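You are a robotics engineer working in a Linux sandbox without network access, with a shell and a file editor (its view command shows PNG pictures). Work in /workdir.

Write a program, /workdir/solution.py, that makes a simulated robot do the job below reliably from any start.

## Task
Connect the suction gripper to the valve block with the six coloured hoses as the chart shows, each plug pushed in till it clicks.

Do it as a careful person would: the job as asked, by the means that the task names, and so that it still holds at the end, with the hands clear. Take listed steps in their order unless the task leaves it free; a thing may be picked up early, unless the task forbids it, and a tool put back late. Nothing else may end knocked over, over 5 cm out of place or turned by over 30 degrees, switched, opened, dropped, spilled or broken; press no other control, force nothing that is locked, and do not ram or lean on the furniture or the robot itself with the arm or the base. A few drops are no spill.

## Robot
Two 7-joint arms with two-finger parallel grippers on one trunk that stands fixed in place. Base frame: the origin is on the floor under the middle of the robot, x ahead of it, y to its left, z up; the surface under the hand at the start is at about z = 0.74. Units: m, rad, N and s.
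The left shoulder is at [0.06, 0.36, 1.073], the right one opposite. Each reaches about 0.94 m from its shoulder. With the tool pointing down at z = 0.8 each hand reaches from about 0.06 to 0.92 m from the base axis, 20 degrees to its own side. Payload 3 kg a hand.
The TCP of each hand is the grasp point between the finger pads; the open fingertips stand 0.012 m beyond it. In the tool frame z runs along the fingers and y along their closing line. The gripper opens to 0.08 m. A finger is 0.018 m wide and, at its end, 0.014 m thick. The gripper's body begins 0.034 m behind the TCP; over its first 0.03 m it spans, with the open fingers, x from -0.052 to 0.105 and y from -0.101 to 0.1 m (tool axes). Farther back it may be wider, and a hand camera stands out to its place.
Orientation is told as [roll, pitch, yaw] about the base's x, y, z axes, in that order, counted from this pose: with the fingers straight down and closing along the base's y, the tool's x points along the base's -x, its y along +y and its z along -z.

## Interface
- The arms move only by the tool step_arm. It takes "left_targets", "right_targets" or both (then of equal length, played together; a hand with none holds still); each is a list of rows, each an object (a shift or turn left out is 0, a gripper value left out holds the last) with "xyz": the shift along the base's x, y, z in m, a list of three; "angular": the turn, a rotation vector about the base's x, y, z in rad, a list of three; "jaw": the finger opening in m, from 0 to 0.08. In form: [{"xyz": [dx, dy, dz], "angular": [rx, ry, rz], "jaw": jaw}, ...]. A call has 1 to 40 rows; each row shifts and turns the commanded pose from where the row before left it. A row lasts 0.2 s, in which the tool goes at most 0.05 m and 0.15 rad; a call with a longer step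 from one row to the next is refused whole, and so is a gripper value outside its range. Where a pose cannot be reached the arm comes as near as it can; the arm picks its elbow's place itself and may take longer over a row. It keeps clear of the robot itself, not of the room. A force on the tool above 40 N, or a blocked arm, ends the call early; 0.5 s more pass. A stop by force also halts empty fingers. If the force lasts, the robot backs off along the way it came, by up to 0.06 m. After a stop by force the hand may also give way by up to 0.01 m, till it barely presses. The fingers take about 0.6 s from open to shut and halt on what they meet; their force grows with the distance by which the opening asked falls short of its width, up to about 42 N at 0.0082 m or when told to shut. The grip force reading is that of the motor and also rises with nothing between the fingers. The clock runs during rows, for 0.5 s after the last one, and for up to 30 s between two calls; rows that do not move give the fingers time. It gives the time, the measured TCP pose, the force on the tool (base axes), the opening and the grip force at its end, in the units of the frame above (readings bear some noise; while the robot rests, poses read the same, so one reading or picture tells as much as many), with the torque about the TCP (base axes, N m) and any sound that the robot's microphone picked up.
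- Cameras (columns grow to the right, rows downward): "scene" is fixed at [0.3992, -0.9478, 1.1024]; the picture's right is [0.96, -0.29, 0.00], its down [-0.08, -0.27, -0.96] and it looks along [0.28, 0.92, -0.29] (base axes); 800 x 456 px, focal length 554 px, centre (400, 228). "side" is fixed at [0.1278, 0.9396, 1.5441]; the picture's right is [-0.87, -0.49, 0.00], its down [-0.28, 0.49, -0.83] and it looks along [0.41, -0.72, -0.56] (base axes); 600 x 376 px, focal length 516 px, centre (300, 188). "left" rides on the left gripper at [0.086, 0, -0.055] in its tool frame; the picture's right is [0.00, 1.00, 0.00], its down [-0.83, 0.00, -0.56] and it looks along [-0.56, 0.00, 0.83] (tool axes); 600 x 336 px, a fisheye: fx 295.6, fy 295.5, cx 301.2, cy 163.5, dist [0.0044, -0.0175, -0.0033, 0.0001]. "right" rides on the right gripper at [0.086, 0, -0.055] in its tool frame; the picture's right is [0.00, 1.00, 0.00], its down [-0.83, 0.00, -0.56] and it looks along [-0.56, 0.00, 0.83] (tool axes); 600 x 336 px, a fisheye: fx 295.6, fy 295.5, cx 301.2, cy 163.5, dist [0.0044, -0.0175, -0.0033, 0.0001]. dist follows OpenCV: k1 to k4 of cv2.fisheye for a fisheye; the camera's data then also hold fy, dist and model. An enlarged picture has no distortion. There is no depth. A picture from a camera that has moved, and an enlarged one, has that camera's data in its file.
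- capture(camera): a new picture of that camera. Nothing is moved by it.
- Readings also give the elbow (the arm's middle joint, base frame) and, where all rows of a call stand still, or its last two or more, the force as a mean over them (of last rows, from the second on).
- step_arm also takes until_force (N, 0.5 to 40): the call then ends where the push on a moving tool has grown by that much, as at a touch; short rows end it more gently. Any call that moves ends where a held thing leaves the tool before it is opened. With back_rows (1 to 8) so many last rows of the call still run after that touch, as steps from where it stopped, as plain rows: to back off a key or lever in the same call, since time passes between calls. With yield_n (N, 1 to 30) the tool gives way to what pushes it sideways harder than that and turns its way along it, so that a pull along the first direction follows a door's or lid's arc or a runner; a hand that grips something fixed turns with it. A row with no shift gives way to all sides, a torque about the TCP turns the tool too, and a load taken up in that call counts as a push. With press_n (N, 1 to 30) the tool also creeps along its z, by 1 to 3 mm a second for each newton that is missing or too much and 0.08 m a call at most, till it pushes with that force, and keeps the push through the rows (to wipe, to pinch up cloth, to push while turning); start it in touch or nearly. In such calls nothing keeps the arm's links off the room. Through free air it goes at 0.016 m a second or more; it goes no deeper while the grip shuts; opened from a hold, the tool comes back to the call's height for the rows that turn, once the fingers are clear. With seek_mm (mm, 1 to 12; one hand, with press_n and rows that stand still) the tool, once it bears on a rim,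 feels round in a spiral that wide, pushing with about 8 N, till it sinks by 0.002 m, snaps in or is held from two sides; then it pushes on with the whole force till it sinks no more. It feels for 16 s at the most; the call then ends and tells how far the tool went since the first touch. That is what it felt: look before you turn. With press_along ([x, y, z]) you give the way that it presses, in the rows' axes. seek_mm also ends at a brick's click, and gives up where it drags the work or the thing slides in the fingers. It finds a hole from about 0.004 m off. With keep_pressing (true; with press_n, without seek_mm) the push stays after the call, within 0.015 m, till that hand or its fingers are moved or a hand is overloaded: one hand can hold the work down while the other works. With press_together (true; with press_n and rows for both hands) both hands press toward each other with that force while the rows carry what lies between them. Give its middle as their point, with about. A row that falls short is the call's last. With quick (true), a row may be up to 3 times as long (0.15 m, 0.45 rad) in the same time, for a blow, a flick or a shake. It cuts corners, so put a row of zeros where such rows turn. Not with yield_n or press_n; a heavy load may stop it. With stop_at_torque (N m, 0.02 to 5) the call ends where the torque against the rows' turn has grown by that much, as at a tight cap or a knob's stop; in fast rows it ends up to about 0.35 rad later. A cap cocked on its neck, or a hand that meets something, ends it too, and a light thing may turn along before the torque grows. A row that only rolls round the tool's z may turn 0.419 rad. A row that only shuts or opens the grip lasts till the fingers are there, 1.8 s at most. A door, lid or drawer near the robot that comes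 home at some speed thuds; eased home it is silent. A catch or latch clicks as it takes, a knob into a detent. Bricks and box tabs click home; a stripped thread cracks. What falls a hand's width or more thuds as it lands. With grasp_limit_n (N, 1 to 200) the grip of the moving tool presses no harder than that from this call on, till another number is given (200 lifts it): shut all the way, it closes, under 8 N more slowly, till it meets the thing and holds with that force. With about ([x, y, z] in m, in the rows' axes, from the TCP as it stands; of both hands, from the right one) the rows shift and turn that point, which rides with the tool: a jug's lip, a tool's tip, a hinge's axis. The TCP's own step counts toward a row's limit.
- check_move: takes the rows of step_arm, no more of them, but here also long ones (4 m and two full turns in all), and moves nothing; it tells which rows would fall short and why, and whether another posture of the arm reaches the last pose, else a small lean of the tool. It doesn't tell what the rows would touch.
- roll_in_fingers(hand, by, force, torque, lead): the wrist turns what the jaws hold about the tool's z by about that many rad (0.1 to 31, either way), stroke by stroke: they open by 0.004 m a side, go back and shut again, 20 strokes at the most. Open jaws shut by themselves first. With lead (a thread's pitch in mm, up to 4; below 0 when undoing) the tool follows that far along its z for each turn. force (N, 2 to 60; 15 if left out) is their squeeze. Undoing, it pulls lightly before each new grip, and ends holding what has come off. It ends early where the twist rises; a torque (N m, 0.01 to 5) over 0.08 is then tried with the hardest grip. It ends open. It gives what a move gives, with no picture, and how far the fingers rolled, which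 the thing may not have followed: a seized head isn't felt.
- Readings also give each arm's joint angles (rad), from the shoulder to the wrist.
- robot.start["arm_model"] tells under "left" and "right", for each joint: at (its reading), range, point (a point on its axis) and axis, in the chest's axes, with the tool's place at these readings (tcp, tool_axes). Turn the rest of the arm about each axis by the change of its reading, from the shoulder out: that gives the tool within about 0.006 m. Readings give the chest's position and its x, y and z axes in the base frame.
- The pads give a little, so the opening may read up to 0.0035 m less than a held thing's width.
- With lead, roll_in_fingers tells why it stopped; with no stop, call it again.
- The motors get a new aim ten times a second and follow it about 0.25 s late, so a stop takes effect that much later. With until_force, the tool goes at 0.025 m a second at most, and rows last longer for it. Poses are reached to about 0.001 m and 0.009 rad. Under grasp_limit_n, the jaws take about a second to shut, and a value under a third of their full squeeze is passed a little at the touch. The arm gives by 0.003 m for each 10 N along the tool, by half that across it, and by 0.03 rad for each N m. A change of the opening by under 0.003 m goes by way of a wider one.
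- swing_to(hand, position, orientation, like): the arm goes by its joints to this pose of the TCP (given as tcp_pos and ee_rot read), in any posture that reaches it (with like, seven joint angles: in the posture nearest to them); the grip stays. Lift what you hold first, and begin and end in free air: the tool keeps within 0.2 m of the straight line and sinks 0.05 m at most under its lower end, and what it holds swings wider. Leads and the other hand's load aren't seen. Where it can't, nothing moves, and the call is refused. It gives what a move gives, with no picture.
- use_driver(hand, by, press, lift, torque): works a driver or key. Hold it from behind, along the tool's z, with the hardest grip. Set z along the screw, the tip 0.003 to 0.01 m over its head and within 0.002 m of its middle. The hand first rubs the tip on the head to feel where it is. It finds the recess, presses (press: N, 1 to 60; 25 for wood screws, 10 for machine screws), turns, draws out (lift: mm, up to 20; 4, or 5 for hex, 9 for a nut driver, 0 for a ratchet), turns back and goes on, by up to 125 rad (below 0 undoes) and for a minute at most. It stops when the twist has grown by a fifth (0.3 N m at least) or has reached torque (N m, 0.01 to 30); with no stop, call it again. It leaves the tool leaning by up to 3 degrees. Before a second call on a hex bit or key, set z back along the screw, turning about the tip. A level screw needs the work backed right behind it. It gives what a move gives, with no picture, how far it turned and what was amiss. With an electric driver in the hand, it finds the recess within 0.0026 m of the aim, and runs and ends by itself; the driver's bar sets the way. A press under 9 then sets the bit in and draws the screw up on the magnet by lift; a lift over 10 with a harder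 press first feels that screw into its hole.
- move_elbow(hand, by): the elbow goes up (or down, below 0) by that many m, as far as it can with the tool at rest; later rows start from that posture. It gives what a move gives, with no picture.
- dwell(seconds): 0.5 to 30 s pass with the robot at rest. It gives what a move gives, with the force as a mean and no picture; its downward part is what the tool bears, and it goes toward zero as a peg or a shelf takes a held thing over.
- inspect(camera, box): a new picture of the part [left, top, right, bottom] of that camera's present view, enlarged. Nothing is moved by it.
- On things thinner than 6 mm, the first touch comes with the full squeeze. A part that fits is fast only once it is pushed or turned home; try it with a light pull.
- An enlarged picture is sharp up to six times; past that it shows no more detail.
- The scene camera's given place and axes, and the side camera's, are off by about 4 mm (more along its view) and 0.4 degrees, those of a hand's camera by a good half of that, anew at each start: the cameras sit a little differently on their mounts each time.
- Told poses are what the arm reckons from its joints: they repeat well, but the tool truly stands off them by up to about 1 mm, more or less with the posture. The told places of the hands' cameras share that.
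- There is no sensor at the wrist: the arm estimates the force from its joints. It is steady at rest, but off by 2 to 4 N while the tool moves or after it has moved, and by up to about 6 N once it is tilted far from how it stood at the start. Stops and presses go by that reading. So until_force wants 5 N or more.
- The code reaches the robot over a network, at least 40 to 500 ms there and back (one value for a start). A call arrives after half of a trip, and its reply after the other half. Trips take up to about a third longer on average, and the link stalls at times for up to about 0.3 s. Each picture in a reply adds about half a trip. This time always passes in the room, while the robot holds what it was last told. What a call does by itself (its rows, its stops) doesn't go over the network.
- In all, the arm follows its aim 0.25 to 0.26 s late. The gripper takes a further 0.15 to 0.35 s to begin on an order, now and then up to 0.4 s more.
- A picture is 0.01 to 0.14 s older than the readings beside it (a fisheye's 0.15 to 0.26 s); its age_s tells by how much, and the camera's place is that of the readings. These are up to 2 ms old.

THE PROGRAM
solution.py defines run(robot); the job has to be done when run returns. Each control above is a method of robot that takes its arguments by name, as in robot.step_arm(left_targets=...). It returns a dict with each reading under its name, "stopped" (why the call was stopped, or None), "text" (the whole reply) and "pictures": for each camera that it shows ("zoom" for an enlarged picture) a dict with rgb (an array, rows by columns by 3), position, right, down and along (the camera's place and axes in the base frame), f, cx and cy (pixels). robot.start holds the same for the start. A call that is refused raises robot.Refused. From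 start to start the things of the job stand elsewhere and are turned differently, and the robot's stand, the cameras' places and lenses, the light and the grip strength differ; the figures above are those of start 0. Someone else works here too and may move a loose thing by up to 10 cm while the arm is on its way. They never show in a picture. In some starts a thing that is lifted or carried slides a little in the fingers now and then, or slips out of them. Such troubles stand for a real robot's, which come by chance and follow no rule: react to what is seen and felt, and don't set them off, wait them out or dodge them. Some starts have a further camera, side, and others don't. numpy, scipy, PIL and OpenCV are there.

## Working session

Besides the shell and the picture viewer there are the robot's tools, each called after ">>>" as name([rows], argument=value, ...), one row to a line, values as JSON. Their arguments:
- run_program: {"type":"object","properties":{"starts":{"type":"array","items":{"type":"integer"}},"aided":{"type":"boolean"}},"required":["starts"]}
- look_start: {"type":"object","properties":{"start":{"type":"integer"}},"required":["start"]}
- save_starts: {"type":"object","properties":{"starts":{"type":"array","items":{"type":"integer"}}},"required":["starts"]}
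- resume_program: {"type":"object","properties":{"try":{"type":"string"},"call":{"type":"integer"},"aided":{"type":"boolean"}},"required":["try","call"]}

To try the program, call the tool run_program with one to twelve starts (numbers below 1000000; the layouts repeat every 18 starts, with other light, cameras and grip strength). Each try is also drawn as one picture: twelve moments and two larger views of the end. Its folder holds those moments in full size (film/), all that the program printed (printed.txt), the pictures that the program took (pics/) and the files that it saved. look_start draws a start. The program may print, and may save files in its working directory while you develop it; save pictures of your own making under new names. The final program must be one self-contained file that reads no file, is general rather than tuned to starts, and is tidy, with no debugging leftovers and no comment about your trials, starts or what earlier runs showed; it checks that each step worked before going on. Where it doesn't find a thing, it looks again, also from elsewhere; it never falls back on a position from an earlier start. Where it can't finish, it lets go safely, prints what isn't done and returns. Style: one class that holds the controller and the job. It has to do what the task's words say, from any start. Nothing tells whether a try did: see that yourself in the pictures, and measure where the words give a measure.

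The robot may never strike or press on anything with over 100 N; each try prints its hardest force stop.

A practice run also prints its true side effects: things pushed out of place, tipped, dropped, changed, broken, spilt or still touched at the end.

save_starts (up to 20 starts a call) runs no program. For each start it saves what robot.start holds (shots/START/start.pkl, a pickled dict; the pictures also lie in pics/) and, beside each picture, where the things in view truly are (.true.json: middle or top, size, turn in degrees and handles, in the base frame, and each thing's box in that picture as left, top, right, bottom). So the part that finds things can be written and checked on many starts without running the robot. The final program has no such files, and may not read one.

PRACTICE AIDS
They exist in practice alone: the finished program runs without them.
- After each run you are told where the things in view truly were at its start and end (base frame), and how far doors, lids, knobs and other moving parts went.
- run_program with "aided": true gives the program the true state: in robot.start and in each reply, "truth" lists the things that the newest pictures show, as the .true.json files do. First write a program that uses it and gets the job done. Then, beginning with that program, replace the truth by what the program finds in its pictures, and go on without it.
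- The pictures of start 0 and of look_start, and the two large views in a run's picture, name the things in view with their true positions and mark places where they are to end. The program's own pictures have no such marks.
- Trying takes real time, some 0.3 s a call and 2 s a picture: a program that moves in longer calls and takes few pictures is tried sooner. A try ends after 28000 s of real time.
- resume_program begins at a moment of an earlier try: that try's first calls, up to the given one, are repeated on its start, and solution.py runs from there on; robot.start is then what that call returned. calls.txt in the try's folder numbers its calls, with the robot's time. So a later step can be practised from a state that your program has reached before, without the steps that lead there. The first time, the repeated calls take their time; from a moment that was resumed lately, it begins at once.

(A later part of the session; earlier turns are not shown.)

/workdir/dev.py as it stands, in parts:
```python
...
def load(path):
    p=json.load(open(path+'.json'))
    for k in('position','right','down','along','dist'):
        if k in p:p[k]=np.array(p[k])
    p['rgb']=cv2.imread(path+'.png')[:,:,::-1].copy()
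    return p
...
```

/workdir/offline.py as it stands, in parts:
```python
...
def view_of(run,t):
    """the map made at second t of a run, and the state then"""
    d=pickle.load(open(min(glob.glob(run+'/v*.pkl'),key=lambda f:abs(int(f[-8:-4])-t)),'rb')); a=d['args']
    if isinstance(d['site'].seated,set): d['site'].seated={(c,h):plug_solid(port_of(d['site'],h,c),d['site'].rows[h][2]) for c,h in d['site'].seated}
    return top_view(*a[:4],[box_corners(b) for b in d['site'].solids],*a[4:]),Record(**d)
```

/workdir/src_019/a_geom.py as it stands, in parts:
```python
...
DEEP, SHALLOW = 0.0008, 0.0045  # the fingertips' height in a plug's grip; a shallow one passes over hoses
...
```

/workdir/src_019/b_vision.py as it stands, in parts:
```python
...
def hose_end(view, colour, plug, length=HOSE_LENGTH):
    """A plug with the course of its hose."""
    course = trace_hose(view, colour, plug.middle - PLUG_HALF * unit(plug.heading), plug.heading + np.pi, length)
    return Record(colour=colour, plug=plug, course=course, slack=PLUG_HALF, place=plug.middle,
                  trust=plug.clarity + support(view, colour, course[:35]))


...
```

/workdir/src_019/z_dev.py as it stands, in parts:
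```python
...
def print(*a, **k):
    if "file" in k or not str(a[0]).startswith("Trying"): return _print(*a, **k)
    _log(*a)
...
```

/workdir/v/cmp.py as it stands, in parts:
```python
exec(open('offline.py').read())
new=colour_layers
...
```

```bash
cd /workdir && W=260 ./hl 024 310 96 150 -a; echo ......; W=260 ./hl 024 310 437 562 -a
```

```text
96 #46 r n=1 [.7379, -.0785, .7582] [.0, -.099, -1.539] err [-0. -.8 .9] F [.2, -.9, 3.3] w .0123 J [.5 1. -.1 1.3 -0. .9 2.]
96 gripped r .0123
96 carry_to_ports black
103 #47 l n=29 [.7304, .097, .85] [-.002, -.262, .004] err [-1.3 .5] F [-1.1, -1.0, .7] w .0125 J [.4 .7 0. 1.7 -.2 .5 .6]
103 #47 r n=29 [.7326, -.3507, .8496] [.0, -.099, -.002] err [-.1 -.2 -.4] F [-.3, .1, 1.2] w .0123 J [-.1 .6 .1 1.8 -.1 .6 .1]
103 push_in r black seat [.7537 -.3505 .7862 -.0019 .1]
104 #48 r n=4 [.7327, -.3508, .8059] [.0, -.099, -.002] err [0. -.3 -.3] F [1.5, .1, .9] w .0123 J [-.1 .7 .1 1.8 -.1 .6 .1]
106 #49 r n=3 [.7324, -.3506, .7862] [.0, -.099, -.004] err [-.3 -.1] F [2.0, -1.5, 1.0] w .0123 J [-.1 .8 .1 1.8 -.2 .5 .1]
109 #50 r n=17 {'until_force': 23} [.7466, -.35, .7864] [.0, -.098, -.003] err [-17.1 .5 .2] F [2.1, .3, 3.9] w .0123 J [-.1 .8 .1 1.7 -.2 .6 .1]
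[touch]
127 #51 r n=3 {'press_n': 22, 'seek_mm': 6} [.7553, -.3502, .7892] [.004, -.083, .002] err [8.7 -.2 2.8] F [-7.2, .3, -1.1] w .0123 J [-.1 .8 .1 1.7 -.1 .6 .1]
['the right tool went since the first touch: [.0043, .0001, .0027]']
130 #52 r n=12 {'until_force': 28} [.7617, -.3503, .7859] [.012, -.075, .0] err [-6.6 -.1 5.7] F [-6.3, 1.0, 3.6] w .0123 J [-.1 .8 .1 1.6 -.1 .6 .1]
['heard: snap', 'stopped in row 11 (right hand): the force on the tool passed its limit at 40 N (the readings are from after the stop); the commanded pose is now the measured one']
131 #53 r n=1 [.7617, -.3502, .786] [.012, -.075, .0] err [0. .1 .1] F [-.3, .6, 1.6] w .0243 J [-.1 .8 .1 1.6 -.1 .6 .1]
133 #54 r n=4 [.7619, -.3506, .8898] [.012, -.075, .0] err [.2 -.3 -.2] F [2.2, -1.7, .2] w .0243 J [-.1 .6 .1 1.6 -.1 .8 .1]
137 #55 r n=14 [.5008, -.5014, 1.0344] [.002, -.002, -.002] err [0. -.3 -.6] F [1.1, -.8, 1.2] w .0243 J [-.3 -.2 0. 2.4 0. .9 -.3]
137 push_in l black seat [.7527 .0965 .7824 -.0022 .26]
138 #56 l n=4 [.7301, .0966, .8025] [-.003, -.262, .004] err [-1.6 .1 .1] F [1.3, .3, .2] w .0123 J [.4 .8 0. 1.7 -.2 .4 .6]
139 #57 l n=3 [.73, .0965, .7823] [-.002, -.262, .004] err [-1.7 0. -.1] F [1.4, -.9, 1.5] w .0123 J [.4 .8 -0. 1.7 -.2 .4 .6]
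141 #58 l n=2 [.7322, .097, .7823] [-.002, -.26, -.005] err [.5 .5 -.1] F [1.1, .3, 1.6] w .0125 J [.4 .8 0. 1.7 -.2 .4 .6]
144 #59 l n=17 {'until_force': 23} [.7535, .0976, .7833] [.002, -.251, -.003] err [-9.2 1.2 .9] F [-.5, 1.3, -.5] w .0125 J [.4 .9 0. 1.5 -.2 .5 .5]
['heard: snap', touch]
146 #60 l n=1 [.7541, .0968, .7823] [.002, -.26, -.004] err [.6 -.8 -1.] F [.1, -.2, 1.6] w .0235 J [.4 .9 0. 1.5 -.2 .5 .5]
148 #61 l n=5 [.7534, .0967, .8892] [.002, -.26, -.004] err [-.1 -.9 -.8] F [1.0, -2.1, .5] w .0235 J [.3 .7 0. 1.6 -.2 .6 .5]
......
437 #189 l n=12 [.6251, .3678, 1.0345] [-.007, .189, -.007] err [.3 -1.1 -.5] F [2.0, -.1, .4] w .08 J [.4 .2 -.5 1.9 .1 1.3 -.1]
437 ends orange {'l': (([.631, -.061]), 2.23)}
437 m024_map
437 drawing None inf
437 take {'l': 'orange SHALLOW [.631 -.071 .757 1.563 .1] d=.009 jaw=.026 c=1.80'}
445 #191 l n=23 [.6322, -.072, .8166] [-.005, -.112, 1.558] err [1.7 -1.4 -.7] F [1.0, -1.7, -.2] w .0265 J [1. .9 -.5 1.4 .3 1. 2.1]
445 close l orange SHALLOW [.633 -.065 .757 1.617 .1] d=.009 jaw=.026 c=1.80 1.27 m025_close
446 #193 l n=2 [.6341, -.0659, .7971] [-.007, -.11, 1.614] err [1.1 -1.4 -.2] F [2.5, .4, 1.6] w .0265 J [1. 1. -.5 1.4 .4 1. 2.1]
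448 #194 l n=3 [.6342, -.0654, .7765] [-.007, -.11, 1.614] err [1.2 -.9 -.8] F [1.1, -1.3, 2.2] w .0265 J [1. 1. -.5 1.4 .4 .9 2.1]
449 #195 l n=2 [.6332, -.0656, .7768] [.002, -.103, 1.614] err [.2 -1.1 -.5] F [1.5, .1, .8] w .0265 J [1. 1. -.5 1.4 .4 .9 2.1]
452 #196 l n=12 {'until_force': 8} [.6334, -.0654, .7583] [.002, -.103, 1.614] err [.4 -.9 1.] F [.1, .6, 2.7] w .0265 J [1. 1.1 -.5 1.4 .4 .9 2.1]
453 #197 l n=1 [.6336, -.0653, .7593] [.0, -.104, 1.614] err [.6 -.8 2.] F [2.9, -.4, 5.5] w .0125 J [1. 1.1 -.5 1.4 .4 .9 2.1]
453 gripped l .0125
453 carry_to_ports orange
460 #198 l n=28 [.733, .0581, .8481] [-.004, -.101, .002] err [.7 -.4 -1.9] F [1.7, -.2, 1.0] w .0123 J [.6 .8 -.3 1.5 .2 .8 .3]
460 #198 r n=28 [.7326, -.2735, .85] [.002, -.266, -.005] err [.6 1.] F [1.2, .6, 1.1] w .0127 J [-.3 .7 .4 1.9 -.6 .4 .6]
['heard: pop']
460 push_in l orange seat [.7533 .0585 .7873 -.0022 .1]
461 #199 l n=4 [.733, .0583, .8058] [-.004, -.101, .0] err [.7 -.2 -1.5] F [1.6, -.7, .8] w .0123 J [.6 .9 -.3 1.4 .2 .7 .3]
462 #200 l n=3 [.7331, .0589, .7853] [-.002, -.101, .0] err [.8 .4 -2.] F [1.7, .0, 1.5] w .0123 J [.6 .9 -.2 1.4 .2 .7 .3]
464 #201 l n=2 [.732, .0575, .7875] [-.002, -.101, .0] err [-.3 -1. .2] F [.7, -.2, .4] w .0123 J [.6 .9 -.2 1.4 .2 .7 .3]
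467 #202 l n=17 {'until_force': 23} [.7436, .0576, .7871] [.003, -.097, -.002] err [-19.7 -.8 -.2] F [-.4, .9, -.4] w .0123 J [.6 1. -.2 1.4 .2 .7 .3]
[touch]
470 #203 l n=3 {'press_n': 22, 'seek_mm': 6} [.7556, .0592, .789] [.014, -.085, .007] err [12. 1.6 1.9] F [-2.3, .1, 1.7] w .0125 J [.6 1. -.2 1.3 .2 .8 .3]
['the left tool went since the first touch: [.0117, .0017, .001]', 'heard: snap', 'stopped in row 3 (left hand): it sank and bears again, or is held from two sides; the commanded pose is now the measured one']
476 #204 l n=1 [.7555, .0592, .789] [.014, -.084, .007] err [-.1 0.] F [.0, .1, 1.7] w .0245 J [.6 1. -.2 1.3 .2 .8 .3]
478 #205 l n=4 [.7557, .0593, .8895] [.014, -.084, .007] err [.1 .1 -.5] F [-.7, -.8, -.8] w .0245 J [.6 .8 -.3 1.3 .2 .9 .3]
482 #206 l n=18 [.501, .3994, 1.0351] [.0, .002, .002] err [.2 .5 .1] F [.1, .8, -.2] w .0245 J [.4 -.3 -.5 2.5 -.2 1. .1]
482 push_in r orange seat [.753 -.2745 .7825 -.0019 .26]
483 #207 r n=4 [.732, -.2736, .802] [.002, -.264, -.005] err [0. .9 -.5] F [1.3, .5, .8] w .0125 J [-.2 .7 .3 1.8 -.7 .4 .6]
485 #208 r n=3 [.7321, -.2731, .7822] [.002, -.266, -.005] err [.1 1.4 -.3] F [1.2, -.7, .8] w .0125 J [-.2 .8 .3 1.8 -.7 .4 .6]
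486 #209 r n=2 [.7322, -.2747, .7825] [.002, -.266, -.005] err [.2 -.2] F [1.3, .0, 1.5] w .0125 J [-.2 .8 .3 1.8 -.7 .4 .6]
490 #210 r n=17 {'until_force': 23} [.7578, -.274, .7834] [.0, -.253, -.001] err [-5.2 .5 .9] F [-16.6, 1.2, 6.2] w .0123 J [-.2 .8 .3 1.7 -.6 .4 .6]
['heard: snap']
492 #211 r n=1 [.7577, -.2741, .7834] [.0, -.253, -.001] err [-5.3 .4 .9] F [.0, .2, .5] w .0243 J [-.2 .8 .3 1.7 -.6 .4 .6]
494 #212 r n=5 [.7626, -.2747, .8904] [.0, -.262, -.002] err [-.4 -.2 .4] F [1.4, 1.1, .0] w .0243 J [-.3 .6 .4 1.8 -.5 .6 .5]
494 check_ports
498 #213 l n=16 [.7145, .1544, .8899] [.0, -.197, -.002] err [-.3 .9 -.1] F [.7, 1.1, .0] w .08 J [.6 .6 -.3 1.8 .2 .6 .2]
498 #213 r n=16 [.7146, -.2556, .8901] [-.002, -.201, -.004] err [-.4 -.2 .1] F [1.1, .5, .0] w .08 J [-.3 .6 .5 1.9 -.5 .6 .5]
498 plugs_shown {'blue': 1.0, 'red': .0, 'yellow': 1.0, 'green': 1.0, 'black': .99, 'orange': 1.0}
498 plugs_shown {'blue': 1.0, 'red': .0, 'yellow': 1.0, 'green': 1.0, 'black': .26, 'orange': 1.0}
501 #216 l n=6 [.7148, .1946, .8904] [.0, -.197, -.002] err [0. 1.1 .4] F [-.5, -.3, -.7] w .08 J [.5 .5 -.3 1.9 .2 .6 .1]
501 #216 r n=6 [.7145, -.2955, .8902] [-.002, -.201, -.002] err [-.5 -.1 .2] F [2.3, 2.2, .3] w .08 J [-.4 .5 .5 1.9 -.5 .6 .4]
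501 plugs_shown {'blue': 1.0, 'red': .0, 'yellow': 1.0, 'green': 1.0, 'black': .85, 'orange': 1.0}
501 plugs_shown {'blue': 1.0, 'red': .0, 'yellow': 1.0, 'green': 1.0, 'black': .3, 'orange': 1.0}
505 #219 l n=12 [.5003, .2001, 1.0348] [.002, .0, .0] err [-.5 1.2 -.2] F [1.0, .9, -.2] w .08 J [.7 -.2 -.4 2.4 -.1 1. .4]
505 #219 r n=12 [.5002, -.3014, 1.0347] [.002, .002, .0] err [-.6 -.3 -.3] F [-1.6, .8, 1.0] w .08 J [-.5 -.3 .6 2.5 .2 1. -0.]
505 NEXT black call 221 m026_next
505 pull_out left black
511 #222 l n=16 [.7525, .0983, .8428] [.004, -.255, -.002] err [-.1 1.8 .1] F [1.5, -1.6, 1.1] w .024 J [.6 .8 -.3 1.6 .2 .5 .3]
512 #223 l n=2 [.7527, .0983, .8221] [.004, -.255, -.002] err [.1 1.8 -.6] F [.5, .6, .9] w .024 J [.6 .8 -.3 1.6 .2 .5 .3]
514 #224 l n=3 [.7529, .0985, .8022] [.004, -.255, -.002] err [.3 2. -.5] F [1.6, -.3, 1.4] w .024 J [.6 .9 -.2 1.6 .2 .5 .3]
515 #225 l n=2 [.7526, .0966, .8029] [-.003, -.26, .0] err [0. .1 .2] F [.9, -.6, .9] w .024 J [.6 .9 -.2 1.6 .2 .5 .3]
518 #226 l n=12 {'until_force': 8} [.7522, .0958, .791] [-.012, -.263, -.002] err [-.4 -.7 8.3] F [-1.9, .1, 4.3] w .024 J [.6 .9 -.2 1.6 .2 .5 .3]
[touch]
519 #227 l n=3 [.7522, .0957, .8504] [-.001, -.258, -.003] err [0. -.1 -.6] F [1.2, -.5, .7] w .024 J [.6 .8 -.3 1.6 .1 .5 .3]
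519 MISSED l None
523 #228 l n=16 [.5012, .1997, 1.034] [.005, -.002, .0] err [.4 .8 -1.] F [.6, -.6, .2] w .0798 J [.7 -.2 -.3 2.4 -.1 .9 .4]
523 #228 r n=16 [.5003, -.3011, 1.0349] [.002, .002, .0] err [-.5 -0. -.1] F [2.8, .3, .3] w .08 J [-.5 -.3 .6 2.5 .2 1. -0.]
523 ends black {}
523 m027_map
526 #231 l n=4 [.5014, .1996, 1.034] [.005, -.002, .0] err [.6 .7 -1.] F [-.3, -.5, .4] w .0798 J [.7 -.2 -.3 2.4 -.1 .9 .4]
526 #231 r n=4 [.5004, -.3011, 1.0349] [.002, .002, .0] err [-.4 -0. -.1] F [3.2, -.2, -.3] w .08 J [-.5 -.3 .6 2.5 .2 1. -0.]
530 #234 l n=12 [.6253, .3694, 1.0342] [.007, .201, -.002] err [.5 .5 -.8] F [1.3, -.3, -.3] w .0798 J [.5 .2 -.6 1.9 .1 1.3 -.1]
530 #234 r n=12 [.6242, -.4708, 1.0349] [.002, .201, .002] err [-.6 .3 -.1] F [1.5, .6, 2.4] w .08 J [-.6 .3 .5 1.8 -.1 1.3 -.1]
530 ends black {}
530 m028_map
535 #237 l n=12 [.5013, .1995, 1.0349] [.007, .004, .002] err [.5 .6 -.1] F [1.2, .1, .8] w .0798 J [.7 -.2 -.3 2.4 -.1 1. .4]
535 #237 r n=12 [.5, -.3014, 1.0355] [.005, .002, .003] err [-.8 -.3 .5] F [1.8, -1.7, -.9] w .08 J [-.5 -.3 .6 2.5 .2 1. -.1]
535 ends black {}
535 m029_map
539 #240 l n=4 [.5014, .1996, 1.0347] [.009, .004, .002] err [.6 .7 -.3] F [.5, -.6, .5] w .0798 J [.7 -.2 -.3 2.4 -.1 1. .4]
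539 #240 r n=4 [.5002, -.3015, 1.0354] [.005, .003, .003] err [-.6 -.4 .4] F [1.8, -1.2, .0] w .08 J [-.5 -.3 .6 2.5 .2 1. -.1]
543 #243 l n=12 [.6254, .3688, 1.0343] [.007, .201, .005] err [.6 -.1 -.7] F [2.6, .6, .0] w .0798 J [.5 .2 -.5 1.9 .1 1.3 -.1]
543 #243 r n=12 [.6241, -.4715, 1.0349] [.005, .199, .004] err [-.7 -.4 -.1] F [2.0, .2, 1.9] w .08 J [-.6 .3 .5 1.8 -.1 1.3 -.1]
543 ends black {}
543 m030_map
548 #246 l n=12 [.5014, .1991, 1.0346] [.011, .005, -.002] err [.6 .2 -.4] F [.2, 1.0, .0] w .0798 J [.7 -.2 -.4 2.4 -.1 1. .4]
548 #246 r n=12 [.5002, -.3011, 1.0352] [.003, .001, -.003] err [-.6 -0. .2] F [2.0, -.1, 1.6] w .08 J [-.5 -.3 .6 2.5 .2 1. -0.]
548 ends black {}
548 m031_map
548 Trying again: the plugs of the black hose could not be got at.
548 put_down
551 #249 l n=4 [.5015, .1991, 1.0345] [.009, .007, -.002] err [.7 .2 -.5] F [.3, 1.4, .1] w .0798 J [.7 -.2 -.4 2.4 -.1 1. .4]
551 #249 r n=4 [.5004, -.3013, 1.0351] [.003, .003, -.003] err [-.4 -.2 .1] F [2.2, .9, 2.2] w .08 J [-.5 -.3 .6 2.5 .2 1. -0.]
551 ends red {'l': (([.595, .332]), 2.53), 'r': (([.524, -.282]), 2.45)}
551 ends black {}
555 #252 l n=4 [.5015, .1991, 1.0345] [.009, .007, -.002] err [.7 .2 -.5] F [.9, .8, .2] w .0798 J [.7 -.2 -.4 2.4 -.1 1. .4]
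555 #252 r n=4 [.5004, -.3013, 1.0351] [.003, .003, -.003] err [-.4 -.2 .1] F [1.4, .8, 2.3] w .08 J [-.5 -.3 .6 2.5 .2 1. -0.]
561 #255 l n=22 [.8136, .3093, 1.034] [.012, .098, -1.897] err [-1.2 .4 -1.] F [.5, -1.1, -.9] w .0798 J [.3 .7 -.3 1.1 .1 1.3 -1.9]
561 #255 r n=22 [.8135, -.4113, 1.035] [.002, .103, 1.901] err [-1.3 -.2] F [.1, .6, 2.1] w .08 J [-.4 .8 .6 1.1 -.5 1.3 -1.7]
561 ends red {'l': (([.595, .332]), 2.53), 'r': (([.524, -.282]), 2.44)}
561 ends black {}
561 NEXT red call 257 m032_next
561 take {'l': 'red READY [.595 .321 .755 1.529 .26] d=.009 jaw=.026 c=.00', 'r': 'red READY [.526 -.271 .755 -1.734 .26] d=.009 jaw=.026 c=.00'}
```

```bash
cd /workdir && ls runs/024_start310/*.jpg | sed 's/.*\///' | tr '\n' ' '; python - <<'E'
import cv2,numpy as np
R='runs/024_start310/'
a=cv2.imread(R+'m026_next.jpg'); b=cv2.imread(R+'m028_map.jpg'); c=cv2.resize(cv2.imread(R+'m025_close.jpg'),(387,387))
print(a.shape)
a=cv2.resize(a[:,150:850],None,fx=1.4,fy=1.4)[100:]; b=cv2.resize(b[:,150:850],None,fx=1.4,fy=1.4)[100:]
im=np.vstack([a,b]); pad=np.zeros((im.shape[0],387,3),np.uint8); pad[:387]=c
cv2.imwrite('v/a.png',np.hstack([im,pad]))
E
```

```text
m001_next.jpg m002_close.jpg m003_next.jpg m004_close.jpg m005_map.jpg m006_close.jpg m007_next.jpg m008_close.jpg m009_map.jpg m010_close.jpg m011_map.jpg m012_close.jpg m013_next.jpg m014_close.jpg m015_map.jpg m016_close.jpg m017_next.jpg m018_close.jpg m019_close.jpg m020_next.jpg m021_close.jpg m022_close.jpg m023_map.jpg m024_map.jpg m025_close.jpg m026_next.jpg m027_map.jpg m028_map.jpg m029_map.jpg m030_map.jpg m031_map.jpg m032_next.jpg m033_close.jpg m034_close.jpg (387, 1000, 3)
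```

View /workdir/v/a.png

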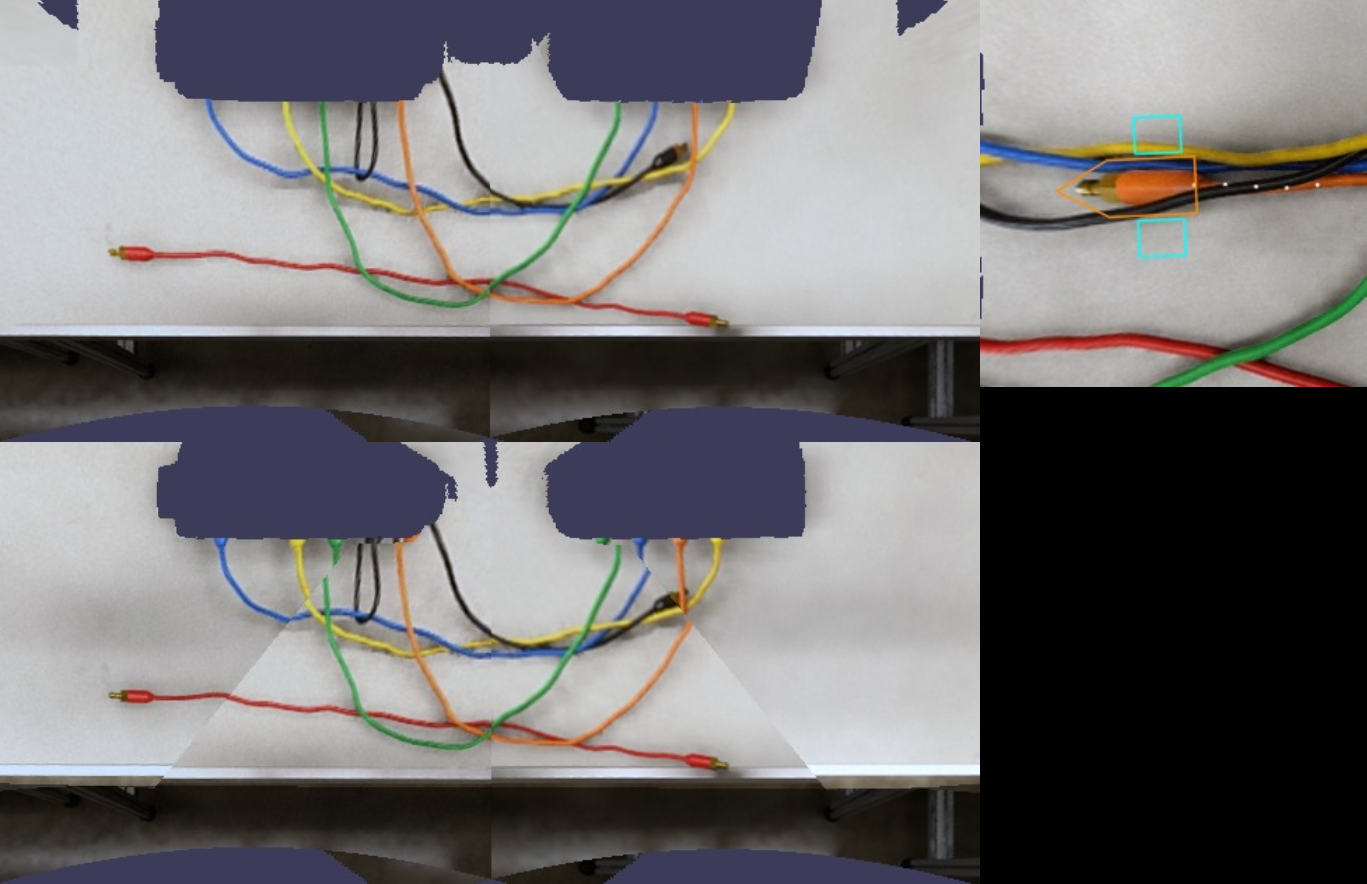

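```bash
cd /workdir && cat > v/cross.py <<'E'
import glob,re
for run in sorted(glob.glob('runs/01[478]_start*')+glob.glob('runs/02[34]_start*')):
    L=[l.rstrip() for l in open(run+'/log.txt')]
    for i,l in enumerate(L):
        m=re.match(r'\s*([\d.]+) close (\w) (\w+) (SHALLOW|READY) \[(.*?)\].* c=([\d.]+) .* (m\d+)_close',l)
        if m and float(m[6])>=1.5:
            out=[]
            for x in L[i+1:]:
                if 'MISSED' in x: out.append('MISSED'); break
                if 'heard: pop' in x: out.append('POP')
                if 'Trying again' in x: out.append(x[20:70]); break
                if ' NEXT ' in x or 'check_ports' in x: break
            prev=[x for x in L[:i] if ' NEXT ' in x or 'RELAY' in x][-1]
            print(run[5:].replace('_start','/'),m[1],m[2],m[3],m[4],m[5].split()[:2],m[6],m[7],'after relay' if 'RELAY' in prev else '',out)
print()
for run in sorted(glob.glob('runs/01[478]_start*')+glob.glob('runs/02[34]_start*')):
    L=[l.rstrip() for l in open(run+'/log.txt')]
    for i,l in enumerate(L):
        if 'RELAY' in l:
            out=[]
            for x in L[i+1:]:
                m=re.match(r'\s*([\d.]+) close (\w) (?:None|(\w+) (\w+) \[(.*?)\].* c=([\d.]+))',x)
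                if m: out.append('None' if not m[3] else m[4]+' '+m[6])
                if 'MISSED' in x: out.append('MISSED')
                if 'heard: pop' in x: out.append('POP')
                if re.match(r'\s*[\d.]+ draw ',x): out.append('draw')
                if 'RELAY' in x: out.append('RELAY'); break
                if 'Trying again' in x: out.append(x[20:60]); break
                if ' NEXT ' in x or 'check_ports' in x: break
            print(run[5:].replace('_start','/'),l[:6],'None' if 'None' in l else l.split('array([')[1][:4],out)
E
python v/cross.py
```

```text
014/109 361.5 r yellow READY ['0.656', '-0.576'] 1.50 m021  []
014/112 469.3 l orange SHALLOW ['0.635', '0.061'] 1.80 m025  ['MISSED']
014/112 569.6 l orange SHALLOW ['0.632', '-0.014'] 1.80 m039  ['MISSED']
014/112 602.7 l orange SHALLOW ['0.631', '-0.052'] 1.80 m042  [' the orange plug in the left hand did not click.']
014/121 225.8 r blue SHALLOW ['0.638', '-0.091'] 1.80 m014  []
014/122 292.8 l blue SHALLOW ['0.658', '-0.078'] 1.80 m019  ['MISSED']
014/122 333.5 l blue SHALLOW ['0.658', '-0.079'] 3.30 m023  ['MISSED']
014/122 376.4 l blue SHALLOW ['0.657', '-0.079'] 4.80 m027  ['MISSED']
014/122 505.1 r red SHALLOW ['0.598', '-0.111'] 1.80 m035  []
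014/123 161.3 l yellow READY ['0.635', '0.341'] 1.50 m010  []
017/504 571.0 r orange SHALLOW ['0.597', '-0.277'] 1.54 m029  ['MISSED']
017/504 741.3 r red SHALLOW ['0.66', '-0.031'] 1.80 m038  []
017/505 722.2 r orange SHALLOW ['0.666', '-0.133'] 1.80 m039  ['MISSED']
017/505 837.6 r orange SHALLOW ['0.629', '-0.128'] 1.80 m047 after relay ['MISSED']
017/505 1048.6 r green SHALLOW ['0.662', '-0.137'] 1.80 m058  ['MISSED']
017/505 1074.0 r green SHALLOW ['0.661', '-0.136'] 3.30 m060  ['MISSED']
017/505 1095.7 r green SHALLOW ['0.661', '-0.136'] 4.80 m062  ['MISSED']
017/505 1144.2 r green SHALLOW ['0.662', '-0.107'] 1.80 m064 after relay []
017/506 99.8 l black SHALLOW ['0.683', '-0.068'] 1.80 m009  ['MISSED']
017/506 450.6 r orange SHALLOW ['0.646', '-0.119'] 1.80 m028  []
017/506 525.2 l blue SHALLOW ['0.651', '-0.04'] 1.80 m032  ['MISSED']
017/506 562.9 l blue SHALLOW ['0.645', '-0.077'] 1.80 m035  ['MISSED']
017/506 587.7 l blue SHALLOW ['0.647', '-0.077'] 3.30 m037  ['MISSED']
017/506 741.7 l green SHALLOW ['0.609', '-0.073'] 1.80 m049  [' the green hose slipped from the right hand.']
017/506 811.0 r green SHALLOW ['0.659', '-0.031'] 1.80 m052  []
017/507 367.6 r black SHALLOW ['0.664', '-0.027'] 1.80 m022  [' the black hose slipped from the left hand.']
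017/511 482.1 l green SHALLOW ['0.704', '-0.019'] 1.80 m025  ['MISSED']
017/511 507.3 l green SHALLOW ['0.703', '-0.021'] 3.30 m027  ['MISSED']
017/511 700.3 l orange SHALLOW ['0.673', '0.046'] 1.80 m036  ['MISSED']
017/511 793.2 l orange SHALLOW ['0.604', '0.036'] 1.80 m042 after relay [' the orange hose slipped from the right hand.']
017/511 885.1 r orange SHALLOW ['0.68', '0.015'] 1.80 m045 after relay []
017/513 461.6 l orange SHALLOW ['0.659', '-0.067'] 1.80 m025  []
017/513 644.5 r red SHALLOW ['0.653', '-0.03'] 1.80 m034  ['MISSED']
017/514 643.0 l orange SHALLOW ['0.656', '-0.066'] 1.80 m035  ['MISSED']
017/514 675.9 l orange SHALLOW ['0.659', '-0.066'] 3.30 m037  ['MISSED']
017/514 703.6 l orange SHALLOW ['0.66', '-0.067'] 4.80 m039  ['MISSED']
017/521 531.7 r orange SHALLOW ['0.626', '-0.056'] 1.80 m030  []
018/200 340.9 l green SHALLOW ['0.607', '-0.038'] 1.80 m024  ['POP', ' the green hose slipped from the left hand.']
018/200 802.9 r blue READY ['0.633', '-0.421'] 1.50 m048  []
018/200 835.3 l blue SHALLOW ['0.652', '-0.062'] 1.80 m051  []
018/201 176.1 l orange SHALLOW ['0.639', '-0.031'] 1.80 m011  ['MISSED']
018/201 218.0 l orange SHALLOW ['0.637', '-0.064'] 1.80 m014  []
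018/202 346.4 l orange SHALLOW ['0.629', '0.031'] 1.80 m022  ['MISSED']
018/202 376.3 l orange SHALLOW ['0.622', '-0.007'] 1.80 m025  ['MISSED']
018/202 583.1 l green SHALLOW ['0.584', '0.069'] 1.80 m035  []
018/211 248.1 r blue SHALLOW ['0.636', '-0.103'] 1.80 m014  []
023/212 290.0 r orange SHALLOW ['0.644', '-0.207'] 1.80 m019  ['MISSED']
023/215 572.8 r orange SHALLOW ['0.661', '-0.311'] 1.80 m031  []
023/216 354.1 r orange SHALLOW ['0.597', '-0.279'] 1.54 m022  ['MISSED']
023/216 396.6 r orange SHALLOW ['0.608', '-0.077'] 1.80 m026  []
023/218 374.3 l green SHALLOW ['0.623', '-0.032'] 1.80 m023  ['POP']
023/220 564.9 l green SHALLOW ['0.64', '0.06'] 1.80 m031  ['MISSED']
023/225 272.8 r orange SHALLOW ['0.609', '-0.145'] 1.80 m015  []
023/261 295.6 r orange SHALLOW ['0.616', '-0.183'] 1.80 m017  ['MISSED']
023/261 326.4 r orange SHALLOW ['0.607', '-0.146'] 1.80 m020  []
024/305 209.3 r yellow SHALLOW ['0.657', '-0.023'] 1.80 m014  []
024/305 429.2 r orange SHALLOW ['0.663', '-0.318'] 1.80 m026  []
024/306 424.1 r orange SHALLOW ['0.612', '-0.238'] 1.80 m025  []
024/307 360.3 r orange SHALLOW ['0.644', '-0.337'] 1.80 m022  []
024/308 450.0 l green SHALLOW ['0.654', '-0.055'] 1.80 m028  ['MISSED']
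024/308 490.9 l green SHALLOW ['0.654', '-0.057'] 3.30 m032  ['MISSED']
024/308 549.2 l green SHALLOW ['0.597', '-0.031'] 1.80 m035 after relay [' the green plug in the left hand did not click.']
024/308 770.1 l blue SHALLOW ['0.633', '0.048'] 1.80 m044  ['MISSED']
024/310 445.1 l orange SHALLOW ['0.633', '-0.065'] 1.80 m025  ['POP']

014/109   49.9  0.7 ['SHALLOW 0.30']
014/110  185.2  0.6 ['None', 'draw', 'plug 2.03', 'READY 0.00']
014/122  395.8  0.6 ['SHALLOW 0.30']
017/505   60.6  0.7 ['hose 2.09', 'READY 0.00']
017/505  510.0  0.6 ['plug 2.03', 'SHALLOW 0.30']
017/505  731.3 0.67 ['SHALLOW 0.30', ' the orange hose slipped from the right ']
017/505  846.7 0.7  ['SHALLOW 0.30']
017/505 1105.0 0.7  ['SHALLOW 1.80']
017/506  597.9  0.6 ['SHALLOW 0.30']
017/511  536.1  0.7 ['plug 2.03', 'READY 0.00']
017/511  750.8  0.6 ['SHALLOW 1.80', ' the orange hose slipped from the right ']
017/513   41.9  0.7 [' the black hose slipped from the right h']
017/513   90.3  0.6 ['SHALLOW 0.30', ' the black hose slipped from the right h']
017/513  686.5 0.7  ['draw', 'READY 0.16']
017/514  719.6  0.7 ['READY 0.00']
018/200  393.3  0.7 ['SHALLOW 0.30']
018/202  384.0  0.6 ['plug 1.98', 'READY 0.00']
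018/207   49.7  0.7 [' the black hose slipped from the right h']
018/207  127.2  0.6 [' the black hose slipped from the right h']
018/209  327.2 0.63 ['SHALLOW 0.36']
023/215  252.6 0.71 ['plug 1.98', ' a move ended early (it fell short).']
023/217   55.7  0.7 ['plug 1.98', 'READY 0.00']
023/220  421.5  0.6 ['plug 1.98', 'READY 0.00']
023/225   46.3  0.8 ['READY 0.00', 'SHALLOW 0.30']
023/243   40.7  0.8 ['READY 0.00', 'SHALLOW 0.30']
023/261   43.4  0.8 ['READY 0.00', 'plug 1.98', 'READY 0.00']
023/279   41.5  0.8 ['READY 0.00', 'SHALLOW 0.30']
024/307   51.8  0.7 ['plug 1.98', 'READY 0.00']
024/308   88.7  0.6 ['hose 2.78', 'READY 0.00']
024/308  499.0  0.6 ['draw', 'SHALLOW 1.80', ' the green plug in the left hand did not']
```

```bash
cd /workdir && python - <<'E'
exec(open('offline.py').read())
run='runs/024_start310'
for t in 505,523,530,561,647,660:
    v,d=view_of(run,t)
    print(t,[(p.middle.round(3),round(p.heading,2),round(p.clarity,2),round(float(hose_end(v,'black',p).trust),2)) for p in v.plugs['black']])
v,d=view_of(run,523)
i,j=((np.array([.694,-.247])-v.origin)/v.step).astype(int)
ims=[np.clip(v.image*200,0,255)]+[np.repeat(v.layers[k][...,None]*255,3,2) for k in ('black','brass')]
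cv2.imwrite('v/a.png',np.hstack([cv2.resize(x[i-35:i+35,j-35:j+35][::-1,::-1,::-1].astype(np.uint8),None,fx=6,fy=6,interpolation=cv2.INTER_NEAREST) for x in ims]))
E
```

```text
505 [(array([ 0.7  , -0.246]), np.float64(-1.04), np.float64(1.07), 1.86)]
523 [(array([ 0.688, -0.234]), np.float64(2.42), np.float64(0.91), 0.93), (array([ 0.662, -0.043]), np.float64(-2.54), np.float64(0.86), 1.73)]
530 [(array([ 0.667, -0.207]), np.float64(-1.17), np.float64(0.87), 1.67), (array([ 0.662, -0.044]), np.float64(-2.51), np.float64(0.85), 1.72)]
561 [(array([0.751, 0.072]), np.float64(0.06), np.float64(1.03), 1.33), (array([ 0.687, -0.232]), np.float64(2.41), np.float64(0.89), 0.96)]
647 [(array([ 0.688, -0.234]), np.float64(2.44), np.float64(0.93), 0.93), (array([ 0.66 , -0.183]), np.float64(-0.74), np.float64(0.83), 1.54)]
660 [(array([0.751, 0.076]), np.float64(0.2), np.float64(0.96), 1.26), (array([ 0.688, -0.234]), np.float64(2.43), np.float64(0.94), 1.13), (array([ 0.66 , -0.183]), np.float64(-0.74), np.float64(0.83), 1.53)]
```

View /workdir/v/a.png

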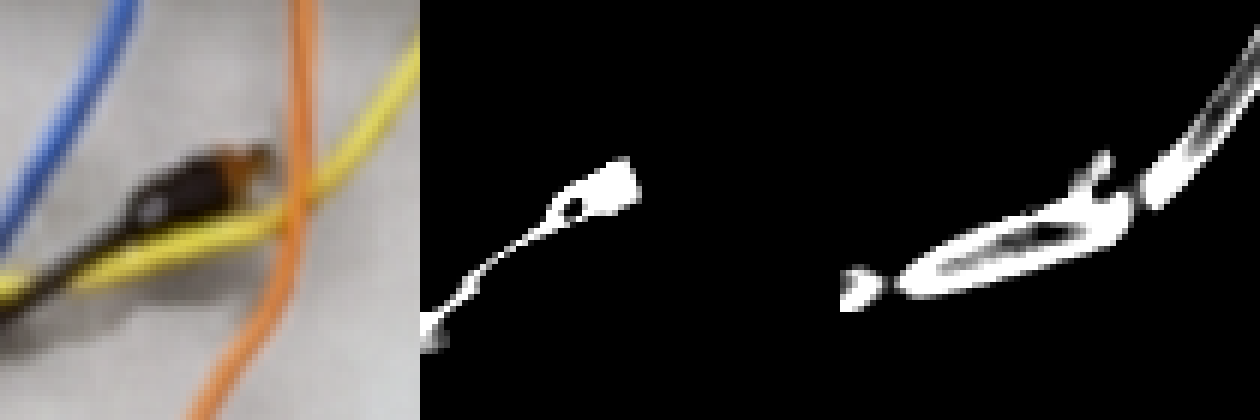

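```bash
cd /workdir && ls runs/024_start300 | grep -v "^m0\|^v0" ; grep -A1 "until_force': 28" runs/0{14,17,18,23,24}_start*/log.txt | cut -c6-260 | sed 's/J \[.*//; s/log.txt//' | grep -v "^$"; python - <<'E'
exec(open('/workdir/offline.py').read())
import json
ims=[]
for run in 'runs/024_start300','runs/024_start302':
    f=sorted(glob.glob(run+'/pics/*_right.png'))[-1]
    p=dev.load(f[:-4]); ims.append(cv2.resize(p['rgb'][100:190,140:300],None,fx=5,fy=5,interpolation=cv2.INTER_CUBIC))
cv2.imwrite('v/a.png',np.vstack(ims)[...,::-1])
E
```

```text
calls.txt
film
film.png
log.txt
pics
printed.txt
solution.py
017_start504/: 771.5     #329 r n=12 {'until_force': 28} [0.7579, -0.1604, 0.7828] [0.002, -0.066, 0.0] err [-6.4  0.4  3.4] F [-5.8, -0.7, 2.9] w 0.0125 
017_start504/-            ['heard: snap', 'stopped in row 12 (right hand): the force on the tool changed by as much as was asked; the commanded pose now ']
017_start506/: 344.7     #159 r n=12 {'until_force': 28} [0.7575, -0.3117, 0.7848] [0.005, -0.078, 0.007] err [-6.8  0.4  4.2] F [-5.4, 1.7, 0.8] w 0.0124 
017_start506/-            ['heard: snap', 'stopped in row 11 (right hand): the force on the tool changed by as much as was asked; the commanded pose now ']
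017_start506/: 860.9     #389 l n=12 {'until_force': 28} [0.7534, 0.1364, 0.7838] [0.004, -0.199, -0.023] err [-8.8 -0.8 -7.1] F [-21.5, 3.3, -4.6] w 0.0126 
017_start506/-            ['heard: snap']
017_start511/: 649.0     #256 l n=12 {'until_force': 28} [0.806, 0.1856, 0.7821] [0.007, -0.228, 0.0] err [-10.6   0.    5.4] F [-4.2, 0.7, 1.5] w 0.0124 
017_start511/-            ['heard: snap', 'stopped in row 9 (left hand): the force on the tool changed by as much as was asked; the commanded pose now li']
017_start513/: 779.5     #360 l n=12 {'until_force': 28} [0.7533, 0.2122, 0.7837] [0.009, -0.188, -0.031] err [-10.2  -0.4  -7.9] F [-26.6, 0.6, -6.7] w 0.0123 
017_start513/-            ['heard: snap']
017_start521/: 687.2     #318 r n=12 {'until_force': 28} [0.7606, -0.1599, 0.7845] [-0.005, -0.068, 0.011] err [-7.4  0.1  4.8] F [-3.7, 1.4, 1.8] w 0.0123 
017_start521/-            ['heard: snap', 'stopped in row 11 (right hand): the force on the tool changed by as much as was asked; the commanded pose now ']
018_start200/: 547.0     #243 r n=12 {'until_force': 28} [0.7634, -0.3522, 0.7848] [-0.007, -0.106, 0.0] err [-12.6   0.3  -8.4] F [-5.7, -0.7, 2.4] w 0.0126 
018_start200/-            ['stopped in row 10 (right hand): the force on the tool changed by as much as was asked; the commanded pose now ']
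018_start200/: 572.4     #248 r n=12 {'until_force': 28} [0.7644, -0.3513, 0.7909] [-0.001, -0.096, 0.0] err [-12.6  -0.5   7. ] F [-3.0, -0.3, 2.4] w 0.0126 
018_start200/-            ['stopped in row 7 (right hand): the force on the tool changed by as much as was asked; the commanded pose now l']
018_start207/: 264.8     #110 r n=12 {'until_force': 28} [0.7561, -0.3121, 0.7833] [-0.039, -0.234, 0.002] err [-8.2  0.3  7.4] F [-6.8, -0.3, 6.1] w 0.0124 
018_start207/-            ['heard: snap', 'stopped in row 9 (right hand): the force on the tool changed by as much as was asked; the commanded pose now l']
023_start217/: 180.8     #73 r n=12 {'until_force': 28} [0.7541, -0.4501, 0.7827] [-0.014, -0.087, -0.023] err [-9.1 -0.2 -7.9] F [-22.0, 1.3, -4.4] w 0.0121 
023_start217/-            ['heard: snap']
023_start218/: 228.1     #107 l n=12 {'until_force': 28} [0.7537, 0.1736, 0.7808] [0.007, -0.249, 0.0] err [-9.2  0.3  5.7] F [-3.7, 1.7, -0.5] w 0.0124 
023_start218/-            ['heard: snap', 'stopped in row 10 (left hand): the force on the tool changed by as much as was asked; the commanded pose now l']
024_start308/: 590.9     #250 l n=12 {'until_force': 28} [0.754, 0.1345, 0.7759] [0.037, -0.126, -0.009] err [-13.    0.1  -9.1] F [-4.3, 0.8, 0.4] w 0.0127 
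024_start308/-            ['stopped in row 10 (left hand): the force on the tool changed by as much as was asked; the commanded pose now l']
024_start308/: 617.8     #256 l n=12 {'until_force': 28} [0.7535, 0.1435, 0.7852] [0.051, -0.077, -0.014] err [-12.9   0.5  -8.7] F [-4.3, 1.1, 0.9] w 0.0127 
024_start308/-            ['stopped in row 9 (left hand): the force on the tool changed by as much as was asked; the commanded pose now li']
024_start310/: 130.0     #52 r n=12 {'until_force': 28} [0.7617, -0.3503, 0.7859] [0.012, -0.075, 0.0] err [-6.6 -0.1  5.7] F [-6.3, 1.0, 3.6] w 0.0123 
024_start310/-            ['heard: snap', 'stopped in row 11 (right hand): the force on the tool passed its limit at 40 N (the readings are from after the stop); the commanded pose is now the measured one']
```

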